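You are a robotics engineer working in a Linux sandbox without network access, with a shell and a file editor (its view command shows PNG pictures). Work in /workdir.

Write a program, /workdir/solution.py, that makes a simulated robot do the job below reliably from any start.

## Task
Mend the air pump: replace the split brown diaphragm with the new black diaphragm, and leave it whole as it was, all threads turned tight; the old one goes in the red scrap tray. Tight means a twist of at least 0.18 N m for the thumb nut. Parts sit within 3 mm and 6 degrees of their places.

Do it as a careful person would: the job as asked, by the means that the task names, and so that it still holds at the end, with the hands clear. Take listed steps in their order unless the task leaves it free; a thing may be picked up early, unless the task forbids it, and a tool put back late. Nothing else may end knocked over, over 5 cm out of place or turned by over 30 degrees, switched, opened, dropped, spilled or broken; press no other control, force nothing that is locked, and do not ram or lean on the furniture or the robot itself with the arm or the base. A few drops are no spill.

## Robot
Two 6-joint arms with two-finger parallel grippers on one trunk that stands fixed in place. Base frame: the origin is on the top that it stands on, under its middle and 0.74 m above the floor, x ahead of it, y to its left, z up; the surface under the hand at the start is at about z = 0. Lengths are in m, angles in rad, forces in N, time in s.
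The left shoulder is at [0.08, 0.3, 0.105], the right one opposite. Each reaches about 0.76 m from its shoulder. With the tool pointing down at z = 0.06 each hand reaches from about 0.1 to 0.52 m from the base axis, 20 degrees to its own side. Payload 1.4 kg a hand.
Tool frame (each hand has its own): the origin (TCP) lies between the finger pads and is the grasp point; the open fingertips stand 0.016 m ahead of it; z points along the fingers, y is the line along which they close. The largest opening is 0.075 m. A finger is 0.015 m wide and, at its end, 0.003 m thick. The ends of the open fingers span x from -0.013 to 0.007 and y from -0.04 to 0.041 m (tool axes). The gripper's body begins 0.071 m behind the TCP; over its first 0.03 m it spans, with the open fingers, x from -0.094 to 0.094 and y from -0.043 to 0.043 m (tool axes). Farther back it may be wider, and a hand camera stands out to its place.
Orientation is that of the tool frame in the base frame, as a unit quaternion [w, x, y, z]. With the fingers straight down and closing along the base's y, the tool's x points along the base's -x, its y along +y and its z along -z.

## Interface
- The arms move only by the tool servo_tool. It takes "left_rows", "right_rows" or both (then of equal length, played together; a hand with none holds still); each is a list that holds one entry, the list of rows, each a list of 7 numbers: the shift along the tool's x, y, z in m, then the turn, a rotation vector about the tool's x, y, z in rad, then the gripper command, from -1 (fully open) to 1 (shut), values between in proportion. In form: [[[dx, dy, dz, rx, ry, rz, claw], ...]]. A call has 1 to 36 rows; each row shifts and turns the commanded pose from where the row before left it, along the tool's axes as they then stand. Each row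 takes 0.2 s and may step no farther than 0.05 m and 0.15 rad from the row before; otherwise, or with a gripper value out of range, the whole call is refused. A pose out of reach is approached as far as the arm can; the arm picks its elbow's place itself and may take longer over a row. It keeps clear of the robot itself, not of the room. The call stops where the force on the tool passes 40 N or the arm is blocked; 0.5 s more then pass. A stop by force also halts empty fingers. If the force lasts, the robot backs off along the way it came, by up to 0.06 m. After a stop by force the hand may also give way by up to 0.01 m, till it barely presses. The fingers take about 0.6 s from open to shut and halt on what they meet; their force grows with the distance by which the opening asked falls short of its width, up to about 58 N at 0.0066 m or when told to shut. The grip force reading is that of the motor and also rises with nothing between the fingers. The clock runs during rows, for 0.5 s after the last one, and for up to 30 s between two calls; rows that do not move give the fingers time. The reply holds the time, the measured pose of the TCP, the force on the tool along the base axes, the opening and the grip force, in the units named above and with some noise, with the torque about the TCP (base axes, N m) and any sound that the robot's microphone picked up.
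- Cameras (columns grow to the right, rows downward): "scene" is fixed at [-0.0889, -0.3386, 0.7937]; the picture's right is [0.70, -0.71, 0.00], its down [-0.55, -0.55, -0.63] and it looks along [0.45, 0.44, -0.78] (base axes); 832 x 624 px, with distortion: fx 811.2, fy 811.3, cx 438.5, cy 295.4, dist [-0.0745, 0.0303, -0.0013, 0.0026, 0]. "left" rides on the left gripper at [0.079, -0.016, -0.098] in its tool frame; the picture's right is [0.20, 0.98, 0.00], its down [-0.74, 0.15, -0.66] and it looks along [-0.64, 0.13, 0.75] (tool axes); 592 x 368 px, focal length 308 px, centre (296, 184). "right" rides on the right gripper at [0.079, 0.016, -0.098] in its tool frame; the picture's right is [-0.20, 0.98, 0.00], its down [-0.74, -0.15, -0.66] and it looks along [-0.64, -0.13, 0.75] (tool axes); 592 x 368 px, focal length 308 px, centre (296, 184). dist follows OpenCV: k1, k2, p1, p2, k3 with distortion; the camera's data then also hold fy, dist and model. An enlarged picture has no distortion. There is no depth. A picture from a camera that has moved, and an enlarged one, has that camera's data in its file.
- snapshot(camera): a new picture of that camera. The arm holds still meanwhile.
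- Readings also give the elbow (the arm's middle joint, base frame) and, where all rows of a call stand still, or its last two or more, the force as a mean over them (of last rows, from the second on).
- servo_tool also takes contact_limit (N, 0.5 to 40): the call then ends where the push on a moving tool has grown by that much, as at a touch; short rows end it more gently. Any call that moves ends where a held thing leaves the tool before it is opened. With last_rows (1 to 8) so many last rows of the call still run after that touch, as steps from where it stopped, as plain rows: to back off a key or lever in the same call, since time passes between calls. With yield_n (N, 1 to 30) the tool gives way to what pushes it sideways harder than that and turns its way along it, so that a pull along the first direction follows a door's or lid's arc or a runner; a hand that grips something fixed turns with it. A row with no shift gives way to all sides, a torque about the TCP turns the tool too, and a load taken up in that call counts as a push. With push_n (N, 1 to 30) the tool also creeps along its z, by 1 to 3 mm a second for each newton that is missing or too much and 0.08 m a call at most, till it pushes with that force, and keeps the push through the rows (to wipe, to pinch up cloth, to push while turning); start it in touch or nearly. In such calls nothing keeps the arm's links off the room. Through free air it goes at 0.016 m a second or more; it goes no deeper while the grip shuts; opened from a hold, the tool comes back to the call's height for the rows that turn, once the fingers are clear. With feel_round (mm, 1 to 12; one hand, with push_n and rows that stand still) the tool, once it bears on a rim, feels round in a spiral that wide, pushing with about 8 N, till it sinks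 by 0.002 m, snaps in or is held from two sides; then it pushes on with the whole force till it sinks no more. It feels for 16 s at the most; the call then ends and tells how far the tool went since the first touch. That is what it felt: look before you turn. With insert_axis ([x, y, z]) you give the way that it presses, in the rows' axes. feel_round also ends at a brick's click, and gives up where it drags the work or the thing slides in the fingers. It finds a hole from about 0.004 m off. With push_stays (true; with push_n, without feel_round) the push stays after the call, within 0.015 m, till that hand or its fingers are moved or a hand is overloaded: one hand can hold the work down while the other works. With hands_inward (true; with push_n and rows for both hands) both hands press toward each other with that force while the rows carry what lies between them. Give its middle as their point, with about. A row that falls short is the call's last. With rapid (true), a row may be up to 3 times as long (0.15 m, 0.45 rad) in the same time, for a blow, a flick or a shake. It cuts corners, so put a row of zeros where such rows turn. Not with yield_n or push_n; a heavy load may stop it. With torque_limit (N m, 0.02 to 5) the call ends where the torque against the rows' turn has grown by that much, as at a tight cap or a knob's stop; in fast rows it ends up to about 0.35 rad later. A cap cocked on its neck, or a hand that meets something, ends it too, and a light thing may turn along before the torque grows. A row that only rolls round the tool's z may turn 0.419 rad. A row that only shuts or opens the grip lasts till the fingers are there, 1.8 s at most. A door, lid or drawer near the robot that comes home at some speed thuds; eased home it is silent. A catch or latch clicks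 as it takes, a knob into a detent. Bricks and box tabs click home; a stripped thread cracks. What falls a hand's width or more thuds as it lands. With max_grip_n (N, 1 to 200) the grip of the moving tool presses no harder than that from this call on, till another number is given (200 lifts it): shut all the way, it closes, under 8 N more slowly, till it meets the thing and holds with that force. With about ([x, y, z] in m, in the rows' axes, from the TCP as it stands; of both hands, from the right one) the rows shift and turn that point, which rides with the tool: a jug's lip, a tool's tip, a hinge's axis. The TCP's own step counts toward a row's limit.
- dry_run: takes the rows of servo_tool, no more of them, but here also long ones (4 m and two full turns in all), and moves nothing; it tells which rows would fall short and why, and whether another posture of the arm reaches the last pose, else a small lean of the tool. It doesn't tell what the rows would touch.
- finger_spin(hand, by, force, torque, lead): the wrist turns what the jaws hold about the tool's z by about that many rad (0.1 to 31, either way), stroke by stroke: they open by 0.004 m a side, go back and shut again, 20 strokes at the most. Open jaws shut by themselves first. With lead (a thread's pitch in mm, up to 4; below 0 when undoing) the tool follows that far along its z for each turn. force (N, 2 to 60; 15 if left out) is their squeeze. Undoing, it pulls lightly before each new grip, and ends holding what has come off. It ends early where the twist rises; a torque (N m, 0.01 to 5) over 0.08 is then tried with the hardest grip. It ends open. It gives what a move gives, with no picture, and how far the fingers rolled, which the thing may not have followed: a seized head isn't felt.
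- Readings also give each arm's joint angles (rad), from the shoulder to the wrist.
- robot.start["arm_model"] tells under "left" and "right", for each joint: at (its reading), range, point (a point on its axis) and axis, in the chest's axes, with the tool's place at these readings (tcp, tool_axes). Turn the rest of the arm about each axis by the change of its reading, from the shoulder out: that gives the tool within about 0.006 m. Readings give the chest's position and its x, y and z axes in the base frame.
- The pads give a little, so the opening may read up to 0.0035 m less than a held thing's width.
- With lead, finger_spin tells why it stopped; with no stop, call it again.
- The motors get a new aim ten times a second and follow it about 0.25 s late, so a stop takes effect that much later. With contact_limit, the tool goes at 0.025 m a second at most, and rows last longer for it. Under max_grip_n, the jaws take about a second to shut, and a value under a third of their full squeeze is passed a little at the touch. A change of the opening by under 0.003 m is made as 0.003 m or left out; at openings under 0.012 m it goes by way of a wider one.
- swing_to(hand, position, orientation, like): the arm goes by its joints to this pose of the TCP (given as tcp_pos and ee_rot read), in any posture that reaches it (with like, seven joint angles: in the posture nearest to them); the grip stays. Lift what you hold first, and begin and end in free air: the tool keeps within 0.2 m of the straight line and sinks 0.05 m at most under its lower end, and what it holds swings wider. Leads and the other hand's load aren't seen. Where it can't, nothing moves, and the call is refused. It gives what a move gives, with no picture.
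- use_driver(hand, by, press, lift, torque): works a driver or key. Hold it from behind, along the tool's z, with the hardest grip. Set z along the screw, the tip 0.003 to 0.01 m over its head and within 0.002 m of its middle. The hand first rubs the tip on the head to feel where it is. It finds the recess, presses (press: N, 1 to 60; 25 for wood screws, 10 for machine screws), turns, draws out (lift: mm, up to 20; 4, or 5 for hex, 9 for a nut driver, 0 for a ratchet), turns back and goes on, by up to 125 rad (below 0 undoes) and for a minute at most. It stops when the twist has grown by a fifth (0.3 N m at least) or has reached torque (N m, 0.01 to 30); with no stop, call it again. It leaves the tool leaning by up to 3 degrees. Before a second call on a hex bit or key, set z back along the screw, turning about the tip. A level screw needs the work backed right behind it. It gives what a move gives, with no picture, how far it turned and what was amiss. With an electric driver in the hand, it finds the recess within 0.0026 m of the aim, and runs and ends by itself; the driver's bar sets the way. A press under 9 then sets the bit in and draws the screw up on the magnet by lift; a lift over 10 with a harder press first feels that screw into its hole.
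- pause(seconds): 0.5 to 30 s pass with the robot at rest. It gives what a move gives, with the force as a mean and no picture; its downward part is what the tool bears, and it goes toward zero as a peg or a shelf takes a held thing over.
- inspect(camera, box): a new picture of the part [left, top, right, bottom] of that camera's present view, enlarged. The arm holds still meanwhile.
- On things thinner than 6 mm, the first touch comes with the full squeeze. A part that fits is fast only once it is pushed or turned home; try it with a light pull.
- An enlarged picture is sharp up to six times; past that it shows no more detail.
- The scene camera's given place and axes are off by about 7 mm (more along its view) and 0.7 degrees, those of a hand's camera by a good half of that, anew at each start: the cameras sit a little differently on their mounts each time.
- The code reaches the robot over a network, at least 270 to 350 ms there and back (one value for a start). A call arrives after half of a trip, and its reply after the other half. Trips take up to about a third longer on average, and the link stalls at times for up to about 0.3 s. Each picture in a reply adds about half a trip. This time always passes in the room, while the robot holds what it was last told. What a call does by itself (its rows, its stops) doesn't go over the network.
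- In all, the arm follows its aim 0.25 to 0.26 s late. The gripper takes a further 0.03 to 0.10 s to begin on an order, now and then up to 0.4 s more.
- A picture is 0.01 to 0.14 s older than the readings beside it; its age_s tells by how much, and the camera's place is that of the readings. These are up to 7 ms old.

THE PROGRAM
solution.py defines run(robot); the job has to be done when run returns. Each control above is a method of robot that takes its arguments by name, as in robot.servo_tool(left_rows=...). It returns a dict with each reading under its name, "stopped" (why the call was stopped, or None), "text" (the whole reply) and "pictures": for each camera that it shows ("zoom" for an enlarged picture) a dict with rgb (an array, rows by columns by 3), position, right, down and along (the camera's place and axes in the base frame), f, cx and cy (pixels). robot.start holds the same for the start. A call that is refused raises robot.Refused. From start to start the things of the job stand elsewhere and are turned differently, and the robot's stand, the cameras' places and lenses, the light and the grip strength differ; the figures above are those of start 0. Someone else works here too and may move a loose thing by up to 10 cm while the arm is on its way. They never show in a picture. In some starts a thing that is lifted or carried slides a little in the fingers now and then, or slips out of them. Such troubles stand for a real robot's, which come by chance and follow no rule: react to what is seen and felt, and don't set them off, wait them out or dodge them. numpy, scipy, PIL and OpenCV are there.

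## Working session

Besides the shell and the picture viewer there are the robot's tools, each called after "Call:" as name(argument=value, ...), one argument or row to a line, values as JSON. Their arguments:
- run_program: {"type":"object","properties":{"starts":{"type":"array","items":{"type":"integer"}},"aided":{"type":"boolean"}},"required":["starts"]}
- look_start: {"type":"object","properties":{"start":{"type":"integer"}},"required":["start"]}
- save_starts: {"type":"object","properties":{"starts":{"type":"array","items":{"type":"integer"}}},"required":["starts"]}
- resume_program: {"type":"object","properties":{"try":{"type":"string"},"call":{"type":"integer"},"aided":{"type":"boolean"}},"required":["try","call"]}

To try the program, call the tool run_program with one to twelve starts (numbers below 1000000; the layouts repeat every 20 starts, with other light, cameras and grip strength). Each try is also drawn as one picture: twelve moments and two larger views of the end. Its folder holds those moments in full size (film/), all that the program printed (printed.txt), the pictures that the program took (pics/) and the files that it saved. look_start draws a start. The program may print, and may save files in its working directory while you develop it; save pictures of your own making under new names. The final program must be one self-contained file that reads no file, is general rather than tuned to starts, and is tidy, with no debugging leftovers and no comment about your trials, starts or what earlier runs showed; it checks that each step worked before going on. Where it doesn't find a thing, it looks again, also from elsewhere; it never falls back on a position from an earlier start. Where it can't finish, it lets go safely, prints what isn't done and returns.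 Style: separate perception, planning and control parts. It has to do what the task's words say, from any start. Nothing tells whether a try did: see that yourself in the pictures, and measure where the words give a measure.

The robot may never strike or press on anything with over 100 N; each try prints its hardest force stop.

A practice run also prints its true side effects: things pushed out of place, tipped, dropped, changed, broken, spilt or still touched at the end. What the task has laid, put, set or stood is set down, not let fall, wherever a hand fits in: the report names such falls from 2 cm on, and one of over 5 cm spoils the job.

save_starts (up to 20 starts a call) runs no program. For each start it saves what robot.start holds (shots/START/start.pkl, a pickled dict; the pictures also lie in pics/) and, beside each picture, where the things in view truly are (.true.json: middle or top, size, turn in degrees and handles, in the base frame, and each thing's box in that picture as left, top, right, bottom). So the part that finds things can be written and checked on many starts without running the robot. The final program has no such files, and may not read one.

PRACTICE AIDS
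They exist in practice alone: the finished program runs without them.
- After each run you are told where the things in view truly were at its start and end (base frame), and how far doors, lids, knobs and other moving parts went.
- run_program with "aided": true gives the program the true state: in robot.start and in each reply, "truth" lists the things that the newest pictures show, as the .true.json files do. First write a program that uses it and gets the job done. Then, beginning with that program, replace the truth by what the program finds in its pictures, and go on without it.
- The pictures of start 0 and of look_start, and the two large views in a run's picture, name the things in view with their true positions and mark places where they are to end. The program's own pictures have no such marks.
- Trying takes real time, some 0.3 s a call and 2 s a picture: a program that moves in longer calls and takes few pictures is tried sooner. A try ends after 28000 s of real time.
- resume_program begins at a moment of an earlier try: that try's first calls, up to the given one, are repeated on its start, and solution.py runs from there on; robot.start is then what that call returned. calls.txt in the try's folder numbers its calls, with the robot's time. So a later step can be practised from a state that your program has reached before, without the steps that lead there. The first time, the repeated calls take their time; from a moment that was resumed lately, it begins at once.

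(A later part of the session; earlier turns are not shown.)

```bash
cd /workdir && cat build.sh all.sh; wc -l src/*; cat src/60_job*
```

```text
#!/bin/bash
# ./build.sh            -> final solution.py from src/
# ./build.sh dev/x.py.. -> src + dev extras
cd /workdir
if [ $# -eq 0 ]; then cat src/*.py > solution.py; else cat src/*.py dev/80_dev.py "$@" > solution.py; fi
python3 -c "import ast;ast.parse(open('solution.py').read())" && wc -l solution.py
#!/bin/bash
cd /workdir; (python3 hs.py 0 1 2 3 4 5 6 7 8 9 > /tmp/a.txt 2>&1 &  python3 hs.py 10 11 12 13 14 15 16 17 18 19 > /tmp/b.txt 2>&1; wait); cat /tmp/a.txt /tmp/b.txt | cut -c1-220
   124 src/00_head.py
   233 src/10_view.py
   168 src/20_shapes.py
    38 src/22_board.py
    43 src/25_fingers.py
   188 src/30_parts.py
   329 src/32_find.py
   148 src/40_kin.py
   105 src/42_clear.py
   260 src/45_plan.py
   119 src/47_two.py
   192 src/50_hand.py
   181 src/55_station.py
   268 src/57_skills.py
   397 src/60_job.py
  2793 total


# ======================================================================================
# Control: the job
# ======================================================================================

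PITCH = 1 * MM
THREAD = 6 * MM  # how far a nut goes up before it is free
TIGHT = 0.23  # the twist asked for, 0.18 N m, with a margin for the doubt in the readings


@dataclass
class Step:
    """Something that is to be done, and the part that is handled in it."""
    name: str
    action: partial
    part: Part = None


class Job(Handling):

    def __init__(self, robot):
        super().__init__(robot)
        self.undone, self.tests_stood, self.checked, self.troubled = {}, Counter(), False, False
        self.idle_twists, self.pushes, self.heading = {hand: [0.07] for hand in self.hands}, 0, None

    def swerve(self):
        """How far the work on it has turned the pump."""
        return 0.0 if self.heading is None else wrap(2 * (yaw_of(self.bench.pump.pose) - self.heading)) / 2

    def is_fitted(self, part):
        """The new diaphragm must also have been heard to snap on, or have stood the full push three times."""
        return is_seated(part) and (part is not self.bench.new or self.hands[0].heard == "snap" or self.pushes > 2)

    def steps(self):
        """What is left to do, in its order, as things now stand."""
        bench, steps = self.bench, []

        def add(name, action, part):
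            steps.append(Step(name.format(part.name), partial(action, part), part))

        for hand in sorted(self.hands, key=lambda hand: len(hand.mishaps)):
            if not hand.calibrated:
                steps.append(Step(f"find the board with the {hand.side} hand", partial(self.calibrate, hand)))
        steps += [Step(f"find the {part.name}", partial(self.find, part)) for part in bench.parts if part.lost]
        for part in self.lying(bench.old, bench.pump, bench.tray):
            if not is_upright(part.pose) or part.astray and touches_something(bench, part):
                add("stand the {} in a free place", self.park, part)
        unfitted = list(dropwhile(self.is_fitted, [bench.new, bench.lever, bench.cover]))
        for part in bench.nuts + unfitted[:0:-1] if unfitted else []:
            if part.sits is not None:
                add("take off the {}", self.take_off, part)
        old = bench.old
        if old.sits is not None or old.astray or self.holder(old) or not lies_in_tray(bench, old):
            add("put the {} in the scrap tray", self.scrap, old)
        for part in unfitted:
            add("fit the {}", self.fit_diaphragm if part is bench.new else self.put_back, part)
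        for count, name in enumerate(("screw on and tighten the {}", "make sure that the {} is tight")):
            for nut in bench.nuts:
                if unfitted or self.tests_stood[nut] <= count:
                    add(name, self.fit_nut, nut)
        if abs(self.swerve()) > 15 * DEG:
            add("turn the {} back", self.turn_back, bench.pump)
        return steps + [Step("check the work", partial(self.inspect))] * (not self.checked)

    def take_off(self, part):
        if part.kind is NUT:
            self.unscrew(part)
        elif part is self.bench.lever:
            self.look_inside()
        self.park(part)

    def strokes(self, nut, clockwise):
        """Stands the open fingers round the nut, ready for a stroke, over and over; yields the hand and its plan."""
        bench = self.bench
        plan = plan_strokes(self.hands, nut, bench, self.obstacles(nut), self.current)
        hand, start = plan.arm, plan.high if clockwise else plan.low
        self.use(hand)
        if norm(apply(hand.pose @ plan.grasp, ZERO) - bench.pose_of(nut)[:3, 3]) > 0.01:
            tools = [plan.tool(bench.pose_of(nut), heading) for heading in np.linspace(plan.low, plan.high, 9)]
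            self.approach(hand, nut, min(tools, key=lambda tool: awkwardness(hand, tool, bench.board)))
        else:
            hand.move(plan.tool(bench.pose_of(nut), np.clip(plan.heading(hand.pose), plan.low, plan.high)))
        while True:
            views = self.views(hand)
            hand.turn(bench.pose_of(nut)[:3, 3], start - plan.heading(hand.pose))
            hand.move(plan.tool(bench.pose_of(nut), start), 2 * MM)
            self.measure(views + self.views(hand), nut)
            tool = plan.tool(bench.pose_of(nut), start)
            if norm(difference(hand.pose, tool)[:3]) > 1.2 * MM:
                hand.move(tool, 1.5 * MM)
            yield hand, plan
            hand.open(nut.kind.width + PLAY)

    def unscrew(self, nut):
        stiff = nut not in self.undone
        self.tests_stood.clear()
        for hand, plan in islice(self.strokes(nut, clockwise=False), 45):
            pivot, span = self.bench.pose_of(nut)[:3, 3], plan.high - plan.low
            if self.heading is None:
                self.heading = yaw_of(self.bench.pump.pose)
            self.grip(hand, nut, 58 if stiff else nut.kind.grip)
            if stiff:
                self.twist(hand, pivot, np.arange(1, 6) * 8 * DEG, 14)
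                span = plan.high - plan.heading(hand.pose)
            stiff = bool(hand.turn(pivot, span, PITCH * span / (2 * np.pi), torque_limit=0.2))
            self.undone[nut] = self.undone.get(nut, 0.0) + PITCH * span / (2 * np.pi) * (not stiff)
            if not stiff and self.undone[nut] > THREAD + 0.1 * MM and lift_of(nut) > THREAD - 2 * MM:
                if self.lift_nut(hand, nut):
                    return
        raise Trouble(f"the {nut.name} does not come off")

    def lift_nut(self, hand, nut):
        """Draws the nut off its stud, unless the pump comes up with it."""
        bench, start, sits = self.bench, hand.pose, nut.sits
        position = (bench.pump.pose @ nut.seat)[:3, 3] + UP * THREAD
        self.take(hand, nut, flat(*position, yaw_of(start) + np.pi))
        hand.move(raised(start, 9 * MM), step=3 * MM)
        view = self.check_hold(hand)[0]
        if pump_stays_down(view, bench, nut, 9 * MM):
            hand.move(raised(start, 0.018))
            return True
        hand.move(start, step=3 * MM)
        hand.load, nut.sits = None, sits
        return False

    def twist(self, hand, pivot, angles, press, enough=np.inf):
        """Turns the gripped nut slowly while pressing the pump down; returns the greatest twist felt three times.

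        It ends early when the twist is enough, or drops because something slips.
        """
        start, point, felt = hand.pose, apply(inv(hand.pose), pivot), [0.0] * 3
        hand.exert(-press * UP, point)
        for angle in angles:
            hand.exert(-press * UP, point, hand.error.read(about(pivot, UP * angle) @ start))
            torque = -np.sign(angle) * hand.reading("wrist_torque")[2]
            insort(felt, torque)
            if felt[-3] > enough or torque < felt[-2] - 0.1:
                break
        hand.relax()
        return felt[-3]

    def look_inside(self):
        """With the cover off it shows which end of the pump is which."""
        bench = self.bench
        judge = Likeness(self.views_of(bench.pump), bench.pump, bench)
        sighting = best_of(Sighting(judge, bench.pump.pose @ flat(yaw=yaw)) for yaw in (0, np.pi))
        if sighting is None:
            raise Lost(bench.pump)
        bench.pump.place(sighting.pose)
        self.measure(judge.views, bench.lever)

    def fits_both(self, hold, pull):
        """Asks the robot whether the two arms get to these poses, one after the other, without meeting."""
        ways = hold.arm.way_to(hold.tool), pull.arm.way_to(pull.pick.tool)
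        rows = {f"{hold.arm.side}_rows": [ways[0] + hold.arm.still(len(ways[1]))],
                f"{pull.arm.side}_rows": [pull.arm.still(len(ways[0])) + ways[1]]}
        return "short" not in self.robot.dry_run(**rows)["text"]

    def hold_down(self, hold):
        hand, pump = hold.arm, self.bench.pump
        relation = inv(pump.pose) @ hold.tool
        hand.shut(10)
        self.travel(hand, raised(hold.tool, 0.05))
        for height in (0.018, 5 * MM):
            self.glance(hand, pump)
            hand.move(raised(pump.pose @ relation, height), 2 * MM)
        hand.look(self.bench.board)
        hand.move(raised(pump.pose @ relation, 3 * MM), 1.5 * MM)
        hand.sink(5 * MM, 2 * MM)
        hand.exert(-5 * UP, UP * FINGERTIP)

    def tug(self, hold, puller):
        """Pulls ever harder while the chassis is pressed down to match; returns whether the diaphragm has come."""
        holder, held, start = hold.arm, hold.arm.read, puller.read
        for force in range(6, 27, 2):
            press = np.clip(hold.press_for(force) + 5, 10, hold.strength)
            if holder.exert(-press * UP, UP * FINGERTIP, held) or puller.exert(force * UP, UP * 10 * MM, start):
                return False
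            rise = puller.read[2, 3] - start[2, 3]
            if rise > 2 * MM and puller.heard == "pop":
                return True
            if rise > 8 * MM:
                holder.send(holder.still())
                return holder.read[2, 3] < held[2, 3] + 1 * MM
        return False

    def pull_off(self):
        """One hand holds the chassis down while the other pulls the diaphragm off its boss."""
        bench, old = self.bench, self.bench.old
        self.rest_both()
        for hand in self.hands:
            hand.open(old.kind.width + PLAY)
        pairs = islice(plan_pulls(self.hands, bench), 80)
        hold, pull = next((pair for pair in pairs if self.fits_both(*pair)), (None, None))
        if hold is None:
            raise Trouble("the two hands find no room at the pump")
        holder, puller = hold.arm, pull.arm
        spin, before = inv(bench.pose_of(old)) @ pull.pick.pose, bench.pump.pose
        self.hold_down(hold)
        self.current = puller
        self.approach(puller, old, bench.pump.pose @ inv(before) @ pull.pick.tool)
        puller.heard = holder.heard = ""
        self.grip(puller, old, 45)
        grasp, start = inv(puller.pose) @ bench.pose_of(old) @ spin, puller.read
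        if not self.tug(hold, puller):
            puller.exert(at=start)
            raise Trouble("the old diaphragm does not come off")
        puller.relax()
        puller.move(raised(puller.error.true(start), 0.045))
        self.take(puller, old, puller.pose @ grasp)
        holder.relax()
        self.rest(puller)
        if not self.is_resting(holder):
            holder.move(raised(holder.pose, 0.03))
            self.rest(holder)
        holder.open(OPEN)

    def scrap(self, old):
        if old.sits is not None:
            self.pull_off()
        hand, reach, rise = self.fetch(old, tray_goal)
        self.set_down(hand, reach, rise)
        self.confirm(self.views(hand), old)

    def push_home(self, hand, part):
        """Presses on the diaphragm, ever harder, till it snaps on."""
        start, point = hand.read, apply(inv(hand.pose), part.pose[:3, 3])
        for force in range(8, 36, 3):
            if hand.exert(-force * UP, point, start) or hand.heard == "snap":
                break
        hand.relax()
        self.pushes += 1

    def fit_diaphragm(self, new):
        if new.sits is None:
            hand, reach, _ = self.fetch(new, seat_goal)
            hand.heard, hand.partner.heard, self.pushes = "", "", 0
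            self.engage(hand, new, reach)
        elif plan := self.plan(new, lambda hand, grasp: seat_goal(self.bench, new)):
            hand = self.seize(new, plan)
        else:
            raise Trouble("no hand gets at the new diaphragm")
        hand.shut(50)
        self.push_home(hand, new)
        self.let_go(hand, new)

    def put_back(self, part):
        hand, reach, _ = self.fetch(part, seat_goal)
        goal = self.engage(hand, part, reach)
        hand.sink(part.pose[2, 3] - goal[2, 3] + 2 * MM, 2 * MM)
        self.let_go(hand, part)
        if part is self.bench.lever:
            self.settle(hand, part)

    def settle(self, hand, lever):
        """Presses the shut fingertips on the lever between its two pins, on which it may hang askew."""
        spot = apply(self.bench.pump.pose @ lever.seat, np.array([-25, 0, 8]) * MM)
        tool = flat(*spot - apply(hand.pose, UP * FINGERTIP)) @ hand.pose
        hand.shut(10)
        hand.move(raised(tool, 0.02), 2 * MM)
        hand.look(self.bench.board)
        hand.move(raised(tool, 6 * MM), 1.5 * MM)
        hand.sink(12 * MM, 2 * MM)
        self.check_seat(hand, lever)

    def start_nut(self, nut):
        hand, reach, _ = self.fetch(nut, seat_goal)
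        self.engage(hand, nut, reach)
        hand.open(nut.kind.width + PLAY)
        nut.sits, nut.astray = raised(nut.seat, THREAD), False

    def fit_nut(self, nut):
        """Screws a nut down till it stands a test twist; if it gives way, the other one is to be tested again."""
        bench, snug, press, lift = self.bench, self.tests_stood[nut] > 0, 18, THREAD
        if nut.sits is None:
            self.start_nut(nut)
        for hand, plan in islice(self.strokes(nut, clockwise=True), 45):
            pivot, span, lift = bench.pose_of(nut)[:3, 3], plan.high - plan.low, min(lift, lift_of(nut))
            if snug and lift < THREAD / 2:
                self.grip(hand, nut, 58)
                friction = np.median(self.idle_twists[hand])
                twist = self.twist(hand, pivot, -np.arange(2, 10) * 3 * DEG, press, friction + TIGHT) - friction
                if twist > TIGHT:
                    self.tests_stood[nut] += 1
                    hand.open(nut.kind.width + PLAY)
                    return hand.move(raised(hand.pose, 0.025))
                snug, press = twist > 0.08, min(press + 2, 22)
            else:
                self.grip(hand, nut, nut.kind.grip)
                snug = bool(hand.turn(pivot, -span, -PITCH * span / (2 * np.pi), torque_limit=0.15))
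                if not snug and lift > THREAD / 3:
                    self.idle_twists[hand].append(hand.reading("wrist_torque")[2])
            self.tests_stood &= Counter(other for other in bench.nuts if other is not nut)
        raise Trouble(f"the {nut.name} does not get tight")

    def turn_back(self, pump):
        """Takes the closed pump by its cover and slides it round to stand as it did."""
        cover, turn = self.bench.cover, about(pump.pose[:3, 3], -UP * self.swerve())
        plan = self.plan(cover, lambda hand, grasp: any_spin(cover, turn @ self.bench.pose_of(cover)))
        if plan is None:
            raise Trouble("no hand gets at the pump")
        hand, self.checked = plan.arm, False
        self.use(hand)
        self.approach(hand, cover, plan.pick.tool)
        self.grip(hand, cover, 45)
        hand.move(turn @ hand.pose, 3 * MM)
        pump.place(turn @ pump.pose)
        hand.open(cover.kind.width + PLAY)
        hand.move(raised(hand.pose, 0.04))

    def inspect(self):
        """Looks once more at all that has been put in place; what is amiss comes back among the steps."""
        bench = self.bench
        for part in (*bench.nuts, bench.cover, bench.tray, bench.old):
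            self.measure(self.views_of(part), part)
        for nut in bench.nuts:
            if not is_seated(nut):
                del self.tests_stood[nut]
        self.checked = True

    def make_safe(self):
        """After trouble: takes all force off the work, lets go of what cannot be carried and lifts the hands clear."""
        for hand in self.hands:
            hand.relax()
        for hand in sorted(self.hands, key=lambda hand: hand is not self.current):
            if hand.claw == 1 and not hand.load and hand.gap > 6 * MM:
                hand.open(hand.gap + PLAY)
            self.lift_clear(hand)
        self.troubled = False

    def attempt(self, action):
        """Whether an action has worked; what has gone wrong in it is noted."""
        try:
            if self.troubled:
                self.make_safe()
            action()
        except (Trouble, self.robot.Refused) as trouble:
            print(f"Trouble: {trouble}.")
            self.troubled, self.checked = True, False
            for hand in self.hands:
                if hand is self.current or not self.is_resting(hand):
                    hand.mishaps.append(hand.pose)
            if isinstance(trouble, Lost):
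                self.forget(trouble.part)
                del self.tests_stood[trouble.part]
        return not self.troubled

    def park_loads(self, kept=None):
        for hand in self.hands:
            if hand.load not in (None, kept):
                self.park(hand.load)

    def do(self, step):
        if step.part:
            self.park_loads(step.part)
        step.action()

    def work(self):
        """Takes the next step, over and over, till none is left or one has been tried too often.

        A loose part that has given trouble is looked for anew; if the trouble lasts, the arms are measured anew.
        """
        tries = Counter()
        while (steps := self.steps()) and tries[steps[0].name] < 12:
            step = steps[0]
            tries[step.name] += 1
            if self.attempt(partial(self.do, step)):
                continue
            if step.part in self.lying():
                self.forget(step.part)
            if step.part and tries[step.name] % 4 == 0:
                for hand in self.hands:
                    if not hand.load:
                        hand.error, hand.calibrated = PoseError(hand.kinematics), False

    def lower_loads(self):
        """Sets down whatever is still held, right where the hand is."""
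        for hand in self.hands:
            if hand.load:
                down = between(hand.pose, raised(hand.pose, -apply(hand.pose, hand.body.points)[:, 2].min()), 4 * MM, 1)
                hand.send(hand.rows_along([down]), contact_limit=5)
                hand.open(OPEN)
                self.make_safe()

    def finish(self):
        """Leaves the hands empty and clear of the work."""
        for action in (self.park_loads, self.lower_loads, self.rest_both):
            any(self.attempt(action) for _ in range(3))


def run(robot):
    job = Job(robot)
    job.work()
    undone = [step.name for step in job.steps()]
    job.finish()
    print(f"Not done: {'; '.join(undone)}." if undone else "The pump is mended.")
```

```bash
cd /workdir && (./build.sh && nohup ./all.sh > /tmp/all.txt 2>&1 &) ; sleep 2; cat src/00_head.py src/10_view.py src/20_shapes.py src/22_board.py
```

```text
2793 solution.py
"""Mend the air pump: swap its split diaphragm for the new one and close it up again.

The grid printed on the project board serves as a calibration plate. Every picture is registered
to it, which tells where a hand truly is, and the parts are found by fitting their edges.
"""
import re
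from bisect import insort
from collections import Counter
from copy import copy
from dataclasses import dataclass, replace
from functools import cache, cached_property, partial
from itertools import dropwhile, groupby, islice, product

import cv2
import numpy as np
from numpy.linalg import inv, norm
from scipy.spatial import ConvexHull, cKDTree
from scipy.spatial.transform import Rotation

MM = 0.001
DEG = np.pi / 180
UP = np.array([0.0, 0.0, 1.0])
ZERO = np.zeros(3)


class Trouble(Exception):
    """A step has not worked."""


class Lost(Trouble):
    """A part is not where it was thought to be."""

    def __init__(self, part, how="is not to be seen where it was"):
        super().__init__(f"the {part.name} {how}")
        self.part = part


# ======================================================================================
# Geometry: poses are 4 x 4 matrices
# ======================================================================================

def rot(vector):
    return cv2.Rodrigues(np.asarray(vector, float))[0]


def rotvec(R):
    return Rotation.from_matrix(R).as_rotvec()


def frame(R=np.eye(3), p=(0, 0, 0)):
    T = np.eye(4)
    T[:3, :3], T[:3, 3] = R, p
    return T


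def flat(x=0.0, y=0.0, z=0.0, yaw=0.0):
    return frame(rot([0, 0, yaw]), (x, y, z))


def apply(T, points):
    return np.asarray(points) @ T[:3, :3].T + T[:3, 3]


def raised(T, dz):
    return flat(z=dz) @ T


def nudged(T, twist):
    """T shifted and turned about its own origin, along the axes of the frame it is given in."""
    return frame(rot(twist[3:]) @ T[:3, :3], T[:3, 3] + twist[:3])


def difference(A, B):
    """The twist that nudges A onto B."""
    return np.r_[B[:3, 3] - A[:3, 3], rotvec(B[:3, :3] @ A[:3, :3].T)]


def between(A, B, shift, turn):
    """Poses on the straight way from A to B, without A."""
    twist = difference(A, B)
    count = max(1, int(np.ceil(max(norm(twist[:3]) / shift, norm(twist[3:]) / turn))))
    return [nudged(A, twist * (k + 1) / count) for k in range(count)]


def about(point, turn):
    """The motion that turns by a rotation vector about a point."""
    R = rot(turn)
    return frame(R, point - R @ point)


def lever_to(offset):
    """The matrix that gives, from a pose's twist, the twist of one that rides with it at this offset."""
    lever = np.eye(6)
    lever[:3, 3:] = np.cross(np.eye(3), offset).T
    return lever


def carried(covariance, offset):
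    return lever_to(offset) @ covariance @ lever_to(offset).T


def unit(v):
    return np.asarray(v, float) / max(norm(v), 1e-12)


def wrap(angle):
    return (angle + np.pi) % (2 * np.pi) - np.pi


def angle_about(axis, a, b):
    return np.arctan2(axis @ np.cross(a, b), a @ b - (axis @ a) * (axis @ b))


def yaw_of(T):
    return np.arctan2(T[1, 0], T[0, 0])


def tilt_of(T):
    return np.arccos(np.clip(T[2, 2], -1, 1))


def pointing_down(position, heading, lean=0.0):
    """A tool pose with the fingers down, leaning toward the heading, along which the hand's camera looks."""
    return frame(rot([0, 0, heading]) @ rot([0, -lean, 0]) @ np.diag([-1.0, 1.0, -1.0]), position)


# ======================================================================================
# Perception: pictures, and the board's grid as a calibration plate
# ======================================================================================

BOARD_TOP = 9 * MM
BOARD_HALF = np.array([300, 145]) * MM
GRID_PITCH = 40 * MM
GRID_PHASE = np.array([0, 5]) * MM


def sample(image, uv):
    """Bilinear samples at pixel positions of any shape."""
    count = uv[..., 0].size
    table = np.zeros((-(-max(count, 1) // 512) * 512, 2), np.float32)
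    table[:count] = uv.reshape(-1, 2)
    values = cv2.remap(image, table.reshape(-1, 512, 2), None, cv2.INTER_LINEAR, borderMode=cv2.BORDER_REPLICATE)
    return values.reshape((len(table),) + image.shape[2:])[:count].reshape(uv.shape[:-1] + image.shape[2:])


def derivative(image, du, dv):
    return cv2.Sobel(image, cv2.CV_32F, du, dv, ksize=3) / (8 if du + dv == 1 else 4)


class View:
    """A picture from a hand's camera, with the camera's pose as given and as best known.

    `doubt` is the covariance of that pose, and `mount` the camera's pose in the frame of the tool.
    """

    def __init__(self, picture):
        self.f = float(picture["f"])
        self.centre = np.array([picture["cx"], picture["cy"]], float) - 0.5
        self.rgb = np.ascontiguousarray(picture["rgb"])
        self.size = np.array(self.rgb.shape[1::-1])
        u, _, vt = np.linalg.svd(np.array([picture["right"], picture["down"], picture["along"]], float).T)
        self.given = frame(u @ vt, picture["position"])
        self.pose, self.doubt, self.mount = self.given.copy(), None, None
        self.covered = np.zeros(self.rgb.shape[:2], np.uint8)
        self.gap, self.grey, self.matches = None, None, {}

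    @property
    def tool(self):
        return self.pose @ inv(self.mount)

    @property
    def eye(self):
        return self.pose[:3, 3]

    def project(self, points):
        local = apply(inv(self.pose), points)
        return np.clip(local[..., :2] / np.maximum(local[..., 2:], 1e-4) * self.f + self.centre, -2e4, 2e4)

    def rays(self, uv):
        uv = np.asarray(uv, float)
        return np.concatenate([(uv - self.centre) / self.f, np.ones(uv.shape[:-1] + (1,))], -1)

    def on_plane(self, uv, z, pose=None):
        pose = self.pose if pose is None else pose
        rays = self.rays(uv) @ pose[:3, :3].T
        return pose[:3, 3] + rays * (z - pose[2, 3]) / np.minimum(rays[..., 2:], -1e-3)

    def shows(self, uv, margin=3):
        inside = (uv > margin).all(-1) & (uv < self.size - 1 - margin).all(-1)
        return inside & (sample(self.covered, uv) == 0)

    def mask(self, clouds):
        """The pixels within the outline of any of these clouds of points."""
        mask = np.zeros(self.rgb.shape[:2], np.uint8)
        for cloud in clouds:
            ahead = cloud[apply(inv(self.pose), cloud)[:, 2] > 5 * MM]
            if len(ahead):
                cv2.fillConvexPoly(mask, cv2.convexHull(np.round(self.project(ahead)).astype(np.int32)), 1)
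        return mask

    @cached_property
    def tones(self):
        """Brightness, red over green and blue over green, as logarithms."""
        log = np.log(cv2.GaussianBlur(self.rgb.astype(np.float32), (0, 0), 0.8) + 3)
        return np.dstack([log.mean(2), log[..., 0] - log[..., 1], log[..., 2] - log[..., 1]])

    def balance(self, board, fallback):
        """Takes the board's grey as the measure for colours, and returns it."""
        spots = np.mgrid[-1:1:70j, -1:1:35j].reshape(2, -1).T * (BOARD_HALF - 0.01)
        spots = apply(board, np.c_[spots, np.full(len(spots), BOARD_TOP)])
        uv = self.project(spots)
        tones = sample(self.tones, uv[self.shows(uv)])
        self.grey = fallback
        if len(tones) > 150:
            light = tones[tones[:, 0] >= np.median(tones[:, 0])]
            tint = np.median(light[:, 1:], axis=0)
            greys = tones[norm(tones[:, 1:] - tint, axis=1) < 0.08]
            if len(greys) > 0.3 * len(tones):
                self.grey = np.r_[np.percentile(greys[:, 0], 60), tint].astype(np.float32)
        return self.grey

    def match(self, colour):
        """From 0 to 1, how well each pixel has a colour, which is given as the ranges of its tones over the grey."""
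        if colour not in self.matches:
            low, high = np.array(colour, np.float32).T + self.grey
            within = np.minimum(self.tones - low, high - self.tones) / np.float32([0.2, 0.06, 0.06])
            self.matches[colour] = np.clip(within.min(2) + 0.5, 0, 1)
        return self.matches[colour]

    @cached_property
    def gradients(self):
        colour = cv2.GaussianBlur(self.rgb.astype(np.float32), (0, 0), 0.9) + 14
        features = np.dstack([np.sqrt(colour.mean(2)) / 7, 1.5 * np.log(colour[..., 0] / colour[..., 1]),
                              1.5 * np.log(colour[..., 2] / colour[..., 1])])
        return derivative(features, 1, 0), derivative(features, 0, 1)

    def grain(self, blur):
        """Where sharp edges run: the cosine and sine of twice their normals' angle, smeared over so many pixels."""
        du, dv = self.gradients
        field = np.dstack([(du * du - dv * dv).sum(2), 2 * (du * dv).sum(2)])
        field /= (du * du + dv * dv).sum(2, keepdims=True) + 0.03 ** 2
        return blur * (cv2.GaussianBlur(field, (0, 0), blur) - cv2.GaussianBlur(field, (0, 0), 2.5 * blur))


def line_filter(angle, width=1.1, length=3.5):
    """Answers to a thin dark line whose normal has this angle."""
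    v, u = np.mgrid[-8:9, -8:9]
    across, along = (u * np.cos(angle) + v * np.sin(angle)) / width, (v * np.cos(angle) - u * np.sin(angle)) / length
    bell = np.exp(-(across ** 2 + along ** 2) / 2)
    kernel = bell * (across ** 2 - (bell * across ** 2).sum() / bell.sum())
    return (kernel / norm(kernel)).astype(np.float32)


def thin_lines(view):
    """Points on thin dark lines over grey ground that stand out from the grain, and the lines' normals."""
    rgb = view.rgb.astype(np.float32)
    grey, angles = rgb.mean(2), np.arange(12) * np.pi / 12
    answers = np.array([cv2.filter2D(grey, -1, line_filter(angle)) for angle in angles])
    strength = answers.max(0)
    crosswise = np.take_along_axis(answers, (answers.argmax(0)[None] + 6) % 12, 0)[0]
    grain = cv2.medianBlur(np.clip(np.abs(crosswise) * 20, 0, 255).astype(np.uint8), 25) / 20 + 0.25
    rows, columns = np.nonzero((strength > 4.5 * grain) & (strength > 3 * np.abs(crosswise)) & (view.covered == 0))
    angle = np.angle(np.exp(2j * angles) @ np.maximum(answers[:, rows, columns], 0) ** 2) / 2
    points, normals = np.c_[columns, rows].astype(float), np.c_[np.cos(angle), np.sin(angle)]
    left, middle, right = (sample(strength, points + k * normals) for k in (-1, 0, 1))
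    keep = (middle >= left) & (middle > right)
    offsets = 0.5 * (left - right)[keep] / (left - 2 * middle + right)[keep]
    points, normals = points[keep] + offsets[:, None] * normals[keep], normals[keep]

    along = np.arange(-4, 5, 2)[:, None, None] * normals[:, ::-1] * [-1, 1]
    before, middle, after = (sample(grey, points + along + 3 * k * normals).mean(0) for k in (-1, 0, 1))
    depth = np.minimum(before, after) - middle
    colour = sample(cv2.GaussianBlur(rgb, (0, 0), 2), points)
    keep = ((depth > 0.25 * np.abs(before - after)) & (depth < 0.3 * middle) & view.shows(points, 5)
            & (np.ptp(colour, axis=1) < 0.33 * (colour.max(1) + 5)) & (middle > 30))
    return points[keep], normals[keep]


class GridFit:
    """Finds a camera's pose in the board's frame from the grid lines in its picture."""

    def __init__(self, view, guess, doubt):
        self.view, self.guess, self.doubt, self.prior = view, guess, doubt, inv(doubt)
        points, normals = thin_lines(view)
        ground = view.on_plane(points, BOARD_TOP, guess)
        keep = (np.abs(ground[:, :2]) < BOARD_HALF + 0.01 + 3 * np.sqrt(doubt[0, 0])).all(1)
        keep &= norm(ground - guess[:3, 3], axis=1) < max(0.5, 2 * guess[2, 3])
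        self.rays, self.normals, self.index = view.rays(points[keep]), normals[keep], np.arange(keep.sum())

    def slants(self, R, family=None):
        """How far each point's direction is from that of the grid lines of the nearer family, and that family."""
        directions = [R[k, :2] - self.rays[:, :2] * R[k, 2] for k in (1, 0)]
        slants = np.array([(d * self.normals).sum(1) / norm(d, axis=1) for d in directions]).T
        family = np.abs(slants).argmin(1) if family is None else family
        return slants[self.index, family], family

    def slopes(self, R, family):
        rays = self.rays @ R.T
        return rays[self.index, family] / -np.minimum(rays[:, 2], -1e-3)

    def orientation(self):
        """The camera's turn from the lines' directions alone."""
        R = self.guess[:3, :3]
        for scale in (0.2, 0.15, 0.1, 0.07, 0.05, 0.04):
            error, family = self.slants(R)
            J = np.array([self.slants(rot(1e-4 * axis) @ R, family)[0] - error for axis in np.eye(3)]).T / 1e-4
            weighted = J.T / (1 + (error / scale) ** 2) ** 2
            R = rot(-np.linalg.solve(weighted @ J + 0.5 * np.eye(3), weighted @ error)) @ R
        return R

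    def placed(self, R, pivot):
        """The camera, so turned about the pivot, shifted to agree with the lines' spacing and phase."""
        near = apply(self.guess, pivot) - R @ pivot
        slant, family = self.slants(R)
        slopes = self.slopes(R, family)
        heights = near[2] - BOARD_TOP + np.linspace(-3, 3, 31) * min(np.sqrt(self.doubt[2, 2]), 8 * MM)
        waves = np.array([np.exp(2j * np.pi * heights[:, None] * slopes[(family == k) & (np.abs(slant) < 0.15)]
                                 / GRID_PITCH).sum(1) for k in (0, 1)])
        best = np.abs(waves).sum(0).argmax()
        xy = GRID_PHASE - np.angle(waves[:, best]) / (2 * np.pi) * GRID_PITCH
        return frame(R, np.r_[xy + GRID_PITCH * np.round((near[:2] - xy) / GRID_PITCH), heights[best] + BOARD_TOP])

    def misses(self, T, family, lines):
        planes = np.zeros((len(lines), 3))
        planes[self.index, family], planes[:, 2] = T[2, 3] - BOARD_TOP, lines - T[:2, 3][family]
        planes = planes @ T[:3, :3]
        return (planes * self.rays).sum(1) / norm(planes[:, :2], axis=1) * self.view.f

    def refine(self, T):
        """A score, the pose, the information that the lines hold on it, and how many points of each family fit."""
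        for scale in (8, 6, 4, 3, 2, 1.5, 1, 0.7, 0.5):
            slant, family = self.slants(T[:3, :3])
            place = T[:2, 3][family] + self.slopes(T[:3, :3], family) * (T[2, 3] - BOARD_TOP)
            lines = GRID_PHASE[family] + GRID_PITCH * np.round((place - GRID_PHASE[family]) / GRID_PITCH)
            error = self.misses(T, family, lines)
            J = np.array([self.misses(nudged(T, 1e-5 * step), family, lines) - error for step in np.eye(6)]).T / 1e-5
            weights = 1 / (1 + (error / scale) ** 2 + (slant / 0.12) ** 4) ** 2
            weighted = J.T * weights / (4 * max(scale, 1) ** 2)
            off, information = difference(T, self.guess), weighted @ J
            T = nudged(T, np.linalg.solve(information + self.prior, self.prior @ off - weighted @ error))
        counts = np.bincount(family[(np.abs(error) < 0.8) & (np.abs(slant) < 0.15)], minlength=2)
        return weights.sum() - off @ self.prior @ off, T, information, counts


def register(view, board):
    """Sets the view's pose and doubt from the grid; returns whether that was made out."""
    spin, pivot = np.kron(np.eye(2), board[:3, :3]), inv(view.mount)[:3, 3]
    grid = GridFit(view, inv(board) @ view.pose, spin.T @ view.doubt @ spin)
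    if len(grid.index) < 80:
        return False
    starts = grid.guess, grid.placed(grid.guess[:3, :3], pivot), grid.placed(grid.orientation(), pivot)
    _, T, information, counts = max((grid.refine(start) for start in starts), key=lambda result: result[0])
    off = difference(grid.guess, T)
    if counts.min() < 40 or counts.sum() < 0.4 * len(grid.index) or off @ grid.prior @ off > 60:
        return False
    view.pose, view.doubt = board @ T, spin @ inv(information + 0.01 * grid.prior) @ spin.T
    return True


# ======================================================================================
# Perception: fitting the edges of known shapes to pictures
# ======================================================================================

def points_along(a, b, step):
    count = max(2, int(norm(np.subtract(b, a)) / step))
    shares = (np.arange(count)[:, None] + 0.5) / count
    return a + shares * np.subtract(b, a), np.tile(unit(np.subtract(b, a)), (count, 1))


class Wire:
    """Straight edges that hide nothing."""
    normals, sharp = None, True

    def __init__(self, segments):
        self.segments = np.array(segments, float)

    def edges(self, eye, step):
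        return [points_along(a, b, step) for a, b in self.segments]


class Box(Wire):
    """Corners in millimetres; the edges of one that is not sharp are not looked for in pictures."""

    def __init__(self, low, high, sharp=True):
        low, high, self.sharp = np.array(low) * MM, np.array(high) * MM, sharp
        corners = [np.where(pick, high, low) for pick in np.ndindex(2, 2, 2)]
        super().__init__([(a, b) for a in corners for b in corners if (b > a).sum() == 1 and (b >= a).all()])
        self.normals, self.offsets = np.r_[np.eye(3), -np.eye(3)], np.r_[high, -low]


class Cylinder:
    """Upright, on the x axis, in millimetres; without a top it is just a circle, as the rim of a hole is."""
    sharp = True

    def __init__(self, x, radius, bottom, top=None):
        self.middle, self.radius = np.array([x * MM, 0, 0]), radius * MM
        self.heights, self.normals = [z * MM for z in (bottom, top) if z is not None], None
        if top is not None:
            sides = self.spokes(np.arange(20) * np.pi / 10)
            self.normals = np.r_[sides, [UP, -UP]]
            self.offsets = np.r_[sides @ self.middle + 0.985 * self.radius, top * MM, -bottom * MM]

    @staticmethod
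    def spokes(angles):
        return np.c_[np.cos(angles), np.sin(angles), np.zeros(len(angles))]

    def edges(self, eye, step):
        spokes = self.spokes(np.linspace(0, 2 * np.pi, max(12, int(2 * np.pi * self.radius / step)), endpoint=False))
        edges = [(self.middle + self.radius * spokes + UP * z, np.cross(UP, spokes)) for z in self.heights]
        x, y, _ = eye - self.middle
        if len(self.heights) == 2 and np.hypot(x, y) > 1.2 * self.radius:
            for spoke in self.spokes(np.arctan2(y, x) + np.array([-1, 1]) * np.arccos(self.radius / np.hypot(x, y))):
                edges.append(points_along(*(self.middle + self.radius * spoke + UP * z for z in self.heights), step))
        return edges


class Placed:
    """A shape that is moved to a pose, and perhaps squashed with it."""

    def __init__(self, shape, pose, sharp=True):
        self.shape, self.pose, self.normals, self.sharp = shape, pose, None, shape.sharp and sharp
        if shape.normals is not None:
            self.normals = shape.normals @ inv(pose[:3, :3])
            self.offsets = shape.offsets + self.normals @ pose[:3, 3]

    def edges(self, eye, step):
        return [(apply(self.pose, points), directions @ self.pose[:3, :3].T)
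                for points, directions in self.shape.edges(apply(inv(self.pose), eye), step)]


def placed(shapes, pose, sharp=True):
    return [Placed(shape, pose, sharp) for shape in shapes]


def edge_points(shapes, step=6 * MM):
    return np.vstack([points for shape in shapes for points, _ in shape.edges(UP, step)])


def clouds(shapes):
    return [edge_points([shape], 12 * MM) for shape in shapes]


def hits(eye, rays, shapes):
    """Where each ray first meets one of the shapes, in lengths of that ray."""
    first = np.full(len(rays), np.inf)
    for shape in shapes:
        if shape.normals is not None:
            slopes = rays @ shape.normals.T + 1e-12
            crossings = (shape.offsets - 0.1 * MM - shape.normals @ eye) / slopes
            enter = np.where(slopes < 0, crossings, 0).max(1)
            leave = np.where(slopes > 0, crossings, np.inf).min(1)
            first = np.where(enter < leave, np.minimum(first, enter), first)
    return first


def outline(view, shapes, pose, others=()):
    """The edge points that should show: in the shape's frame, as pixels, and the edges' outward normals there."""
    eye = apply(inv(pose), view.eye)
    step = max(4 * norm(eye) / view.f, 0.5 * MM)
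    edges = [edge for shape in shapes if shape.sharp for edge in shape.edges(eye, step)]
    points, directions = (np.vstack(column) for column in zip(*edges))
    keep = view.shows(view.project(apply(pose, points)))
    points, directions = points[keep], directions[keep]
    world = apply(pose, points)
    keep = np.minimum(hits(eye, points - eye, shapes), hits(view.eye, world - view.eye, others)) > 1
    points, directions, uv = points[keep], directions[keep], view.project(world[keep])
    along = view.project(apply(pose, points + 1e-4 * directions)) - uv
    along /= norm(along, axis=1, keepdims=True) + 1e-12
    normals = along[:, ::-1] * [-1, 1]
    inward = ((uv - uv.sum(0) / max(len(uv), 1)) * normals).sum(1) < 0
    return points, uv, np.where(inward[:, None], -normals, normals)


def nearest_edges(view, uv, normals, reach):
    """For each point, the offset along its normal to an edge in the picture, and how clear that edge is."""
    offsets = np.arange(-np.ceil(2.5 * reach), np.ceil(2.5 * reach) + 0.1, 0.5)
    du, dv = (sample(gradient, uv[:, None] + normals[:, None] * offsets[:, None]) for gradient in view.gradients)
    nu, nv = normals[:, 0, None, None], normals[:, 1, None, None]
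    across, along = norm(du * nu + dv * nv, axis=-1), norm(du * nv - dv * nu, axis=-1)
    middle = across[:, 1:-1]
    peaks = (middle >= across[:, :-2]) & (middle > across[:, 2:]) & (middle > 2 * along[:, 1:-1])
    clarity = peaks * middle ** 2 / (middle ** 2 + 0.025 ** 2)
    best, index = (clarity * np.exp(-0.5 * (offsets[1:-1] / reach) ** 2)).argmax(1), np.arange(len(uv))
    left, centre, right = (across[index, best + k] for k in range(3))
    shift = np.clip(0.25 * (left - right) / np.minimum(left - 2 * centre + right, -1e-9), -0.5, 0.5)
    return offsets[best + 1] + shift, clarity[index, best]


def moved(pose, twist):
    return pose @ frame(rot(twist[3:]), twist[:3])


class Fit:
    """The pose at which the shapes' edges best match the views.

    `spread` tells how far the pose may lie from the guess, along and about the shapes' own axes or, with `level`,
    the base's. `support` is the share of the edge points that were found. Light makes outlines swell or shrink a
    little, which is allowed for.
    """
    SWELL = 0.25 * MM

    def __init__(self, views, shapes, guess, spread, others=(), start=None, reaches=(6, 4, 3, 2, 1.5, 1, 1),
                 level=False):
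        self.pose, swell, spin = (guess if start is None else start).copy(), 0.0, np.eye(7)
        if level:
            spin[:6, :6] = np.kron(np.eye(2), guess[:3, :3])
        prior = spin.T @ np.diag(np.maximum(np.r_[spread, self.SWELL], 1e-6) ** -2.0) @ spin
        for reach in reaches:
            off = inv(guess) @ self.pose
            information, pull = prior.copy(), -prior @ np.r_[off[:3, 3], rotvec(off[:3, :3]), swell]
            self.found = self.count = 0
            for view in views:
                points, uv, normals = outline(view, shapes(view) if callable(shapes) else shapes, self.pose, others)
                scale = view.f / norm(apply(self.pose, points) - view.eye, axis=1)
                offsets, clarity = nearest_edges(view, uv + normals * (swell * scale)[:, None], normals, reach)
                moves = [view.project(apply(moved(self.pose, 1e-5 * step), points)) - uv for step in np.eye(6)]
                J = np.array([(move * normals).sum(1) / 1e-5 for move in moves] + [scale]).T
                weighted = J.T * clarity / (1 + (offsets / reach) ** 2) ** 2 / 4
                information += weighted @ J
                pull += weighted @ offsets
                self.found += clarity[np.abs(offsets) < 1.2].sum()
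                self.count += len(points)
            step = np.linalg.solve(information, pull)
            self.pose, swell = moved(self.pose, step[:6]), swell + step[6]
        self.support = self.found / max(self.count, 1)


# ======================================================================================
# Perception: the board
# ======================================================================================

BOARD = [Box((-300, -145, 0), (300, 145, 9))]
BOARD_YAW = -90 * DEG  # its long side faces the robot, more or less


def beyond_rim(board, point):
    return norm(np.maximum(np.abs(apply(inv(board), point)[:2]) - BOARD_HALF, 0))


def rim_score(view, board):
    """The length of rim along which the board, at this pose, is seen to be greyer than the table."""
    step, score = 5 * MM, 0.0
    for axis, side in product((0, 1), (-1, 1)):
        outward, run = np.eye(3)[axis] * side, np.arange(-BOARD_HALF[1 - axis], BOARD_HALF[1 - axis], step)
        rim = outward * BOARD_HALF[axis] + run[:, None] * np.eye(3)[1 - axis] + UP * BOARD_TOP
        inner, outer = view.project(apply(board, [rim - 7 * MM * outward, rim + 12 * MM * outward]))
        shown = view.shows(inner) & view.shows(outer) & (norm(apply(board, rim) - view.eye, axis=1) < 0.55)
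        greyer = (sample(view.tones, inner) - sample(view.tones, outer)) @ [0, -1, 1]
        score += step * np.clip(greyer[shown] / 0.2 - 0.3, -0.3, 0.7).sum()
    return score


def find_board(view):
    """Registers a view to the grid under it, and returns the board's pose if its rim tells which squares these are."""
    grid = flat(*view.on_plane(view.centre, BOARD_TOP)[:2], 0, BOARD_YAW)
    view.doubt = view.doubt + np.diag([GRID_PITCH / 2] * 2 + [0] * 3 + [0.06]) ** 2
    if register(view, grid):
        boards = [grid @ flat(x * GRID_PITCH, y * GRID_PITCH) for x in range(-12, 13) for y in range(-6, 7)]
        scores = np.array([rim_score(view, board) for board in boards])
        second, first = scores.argsort()[-2:]
        if scores[first] > max(scores[second] + 0.04, 0.12):
            return boards[first]
    return None
```

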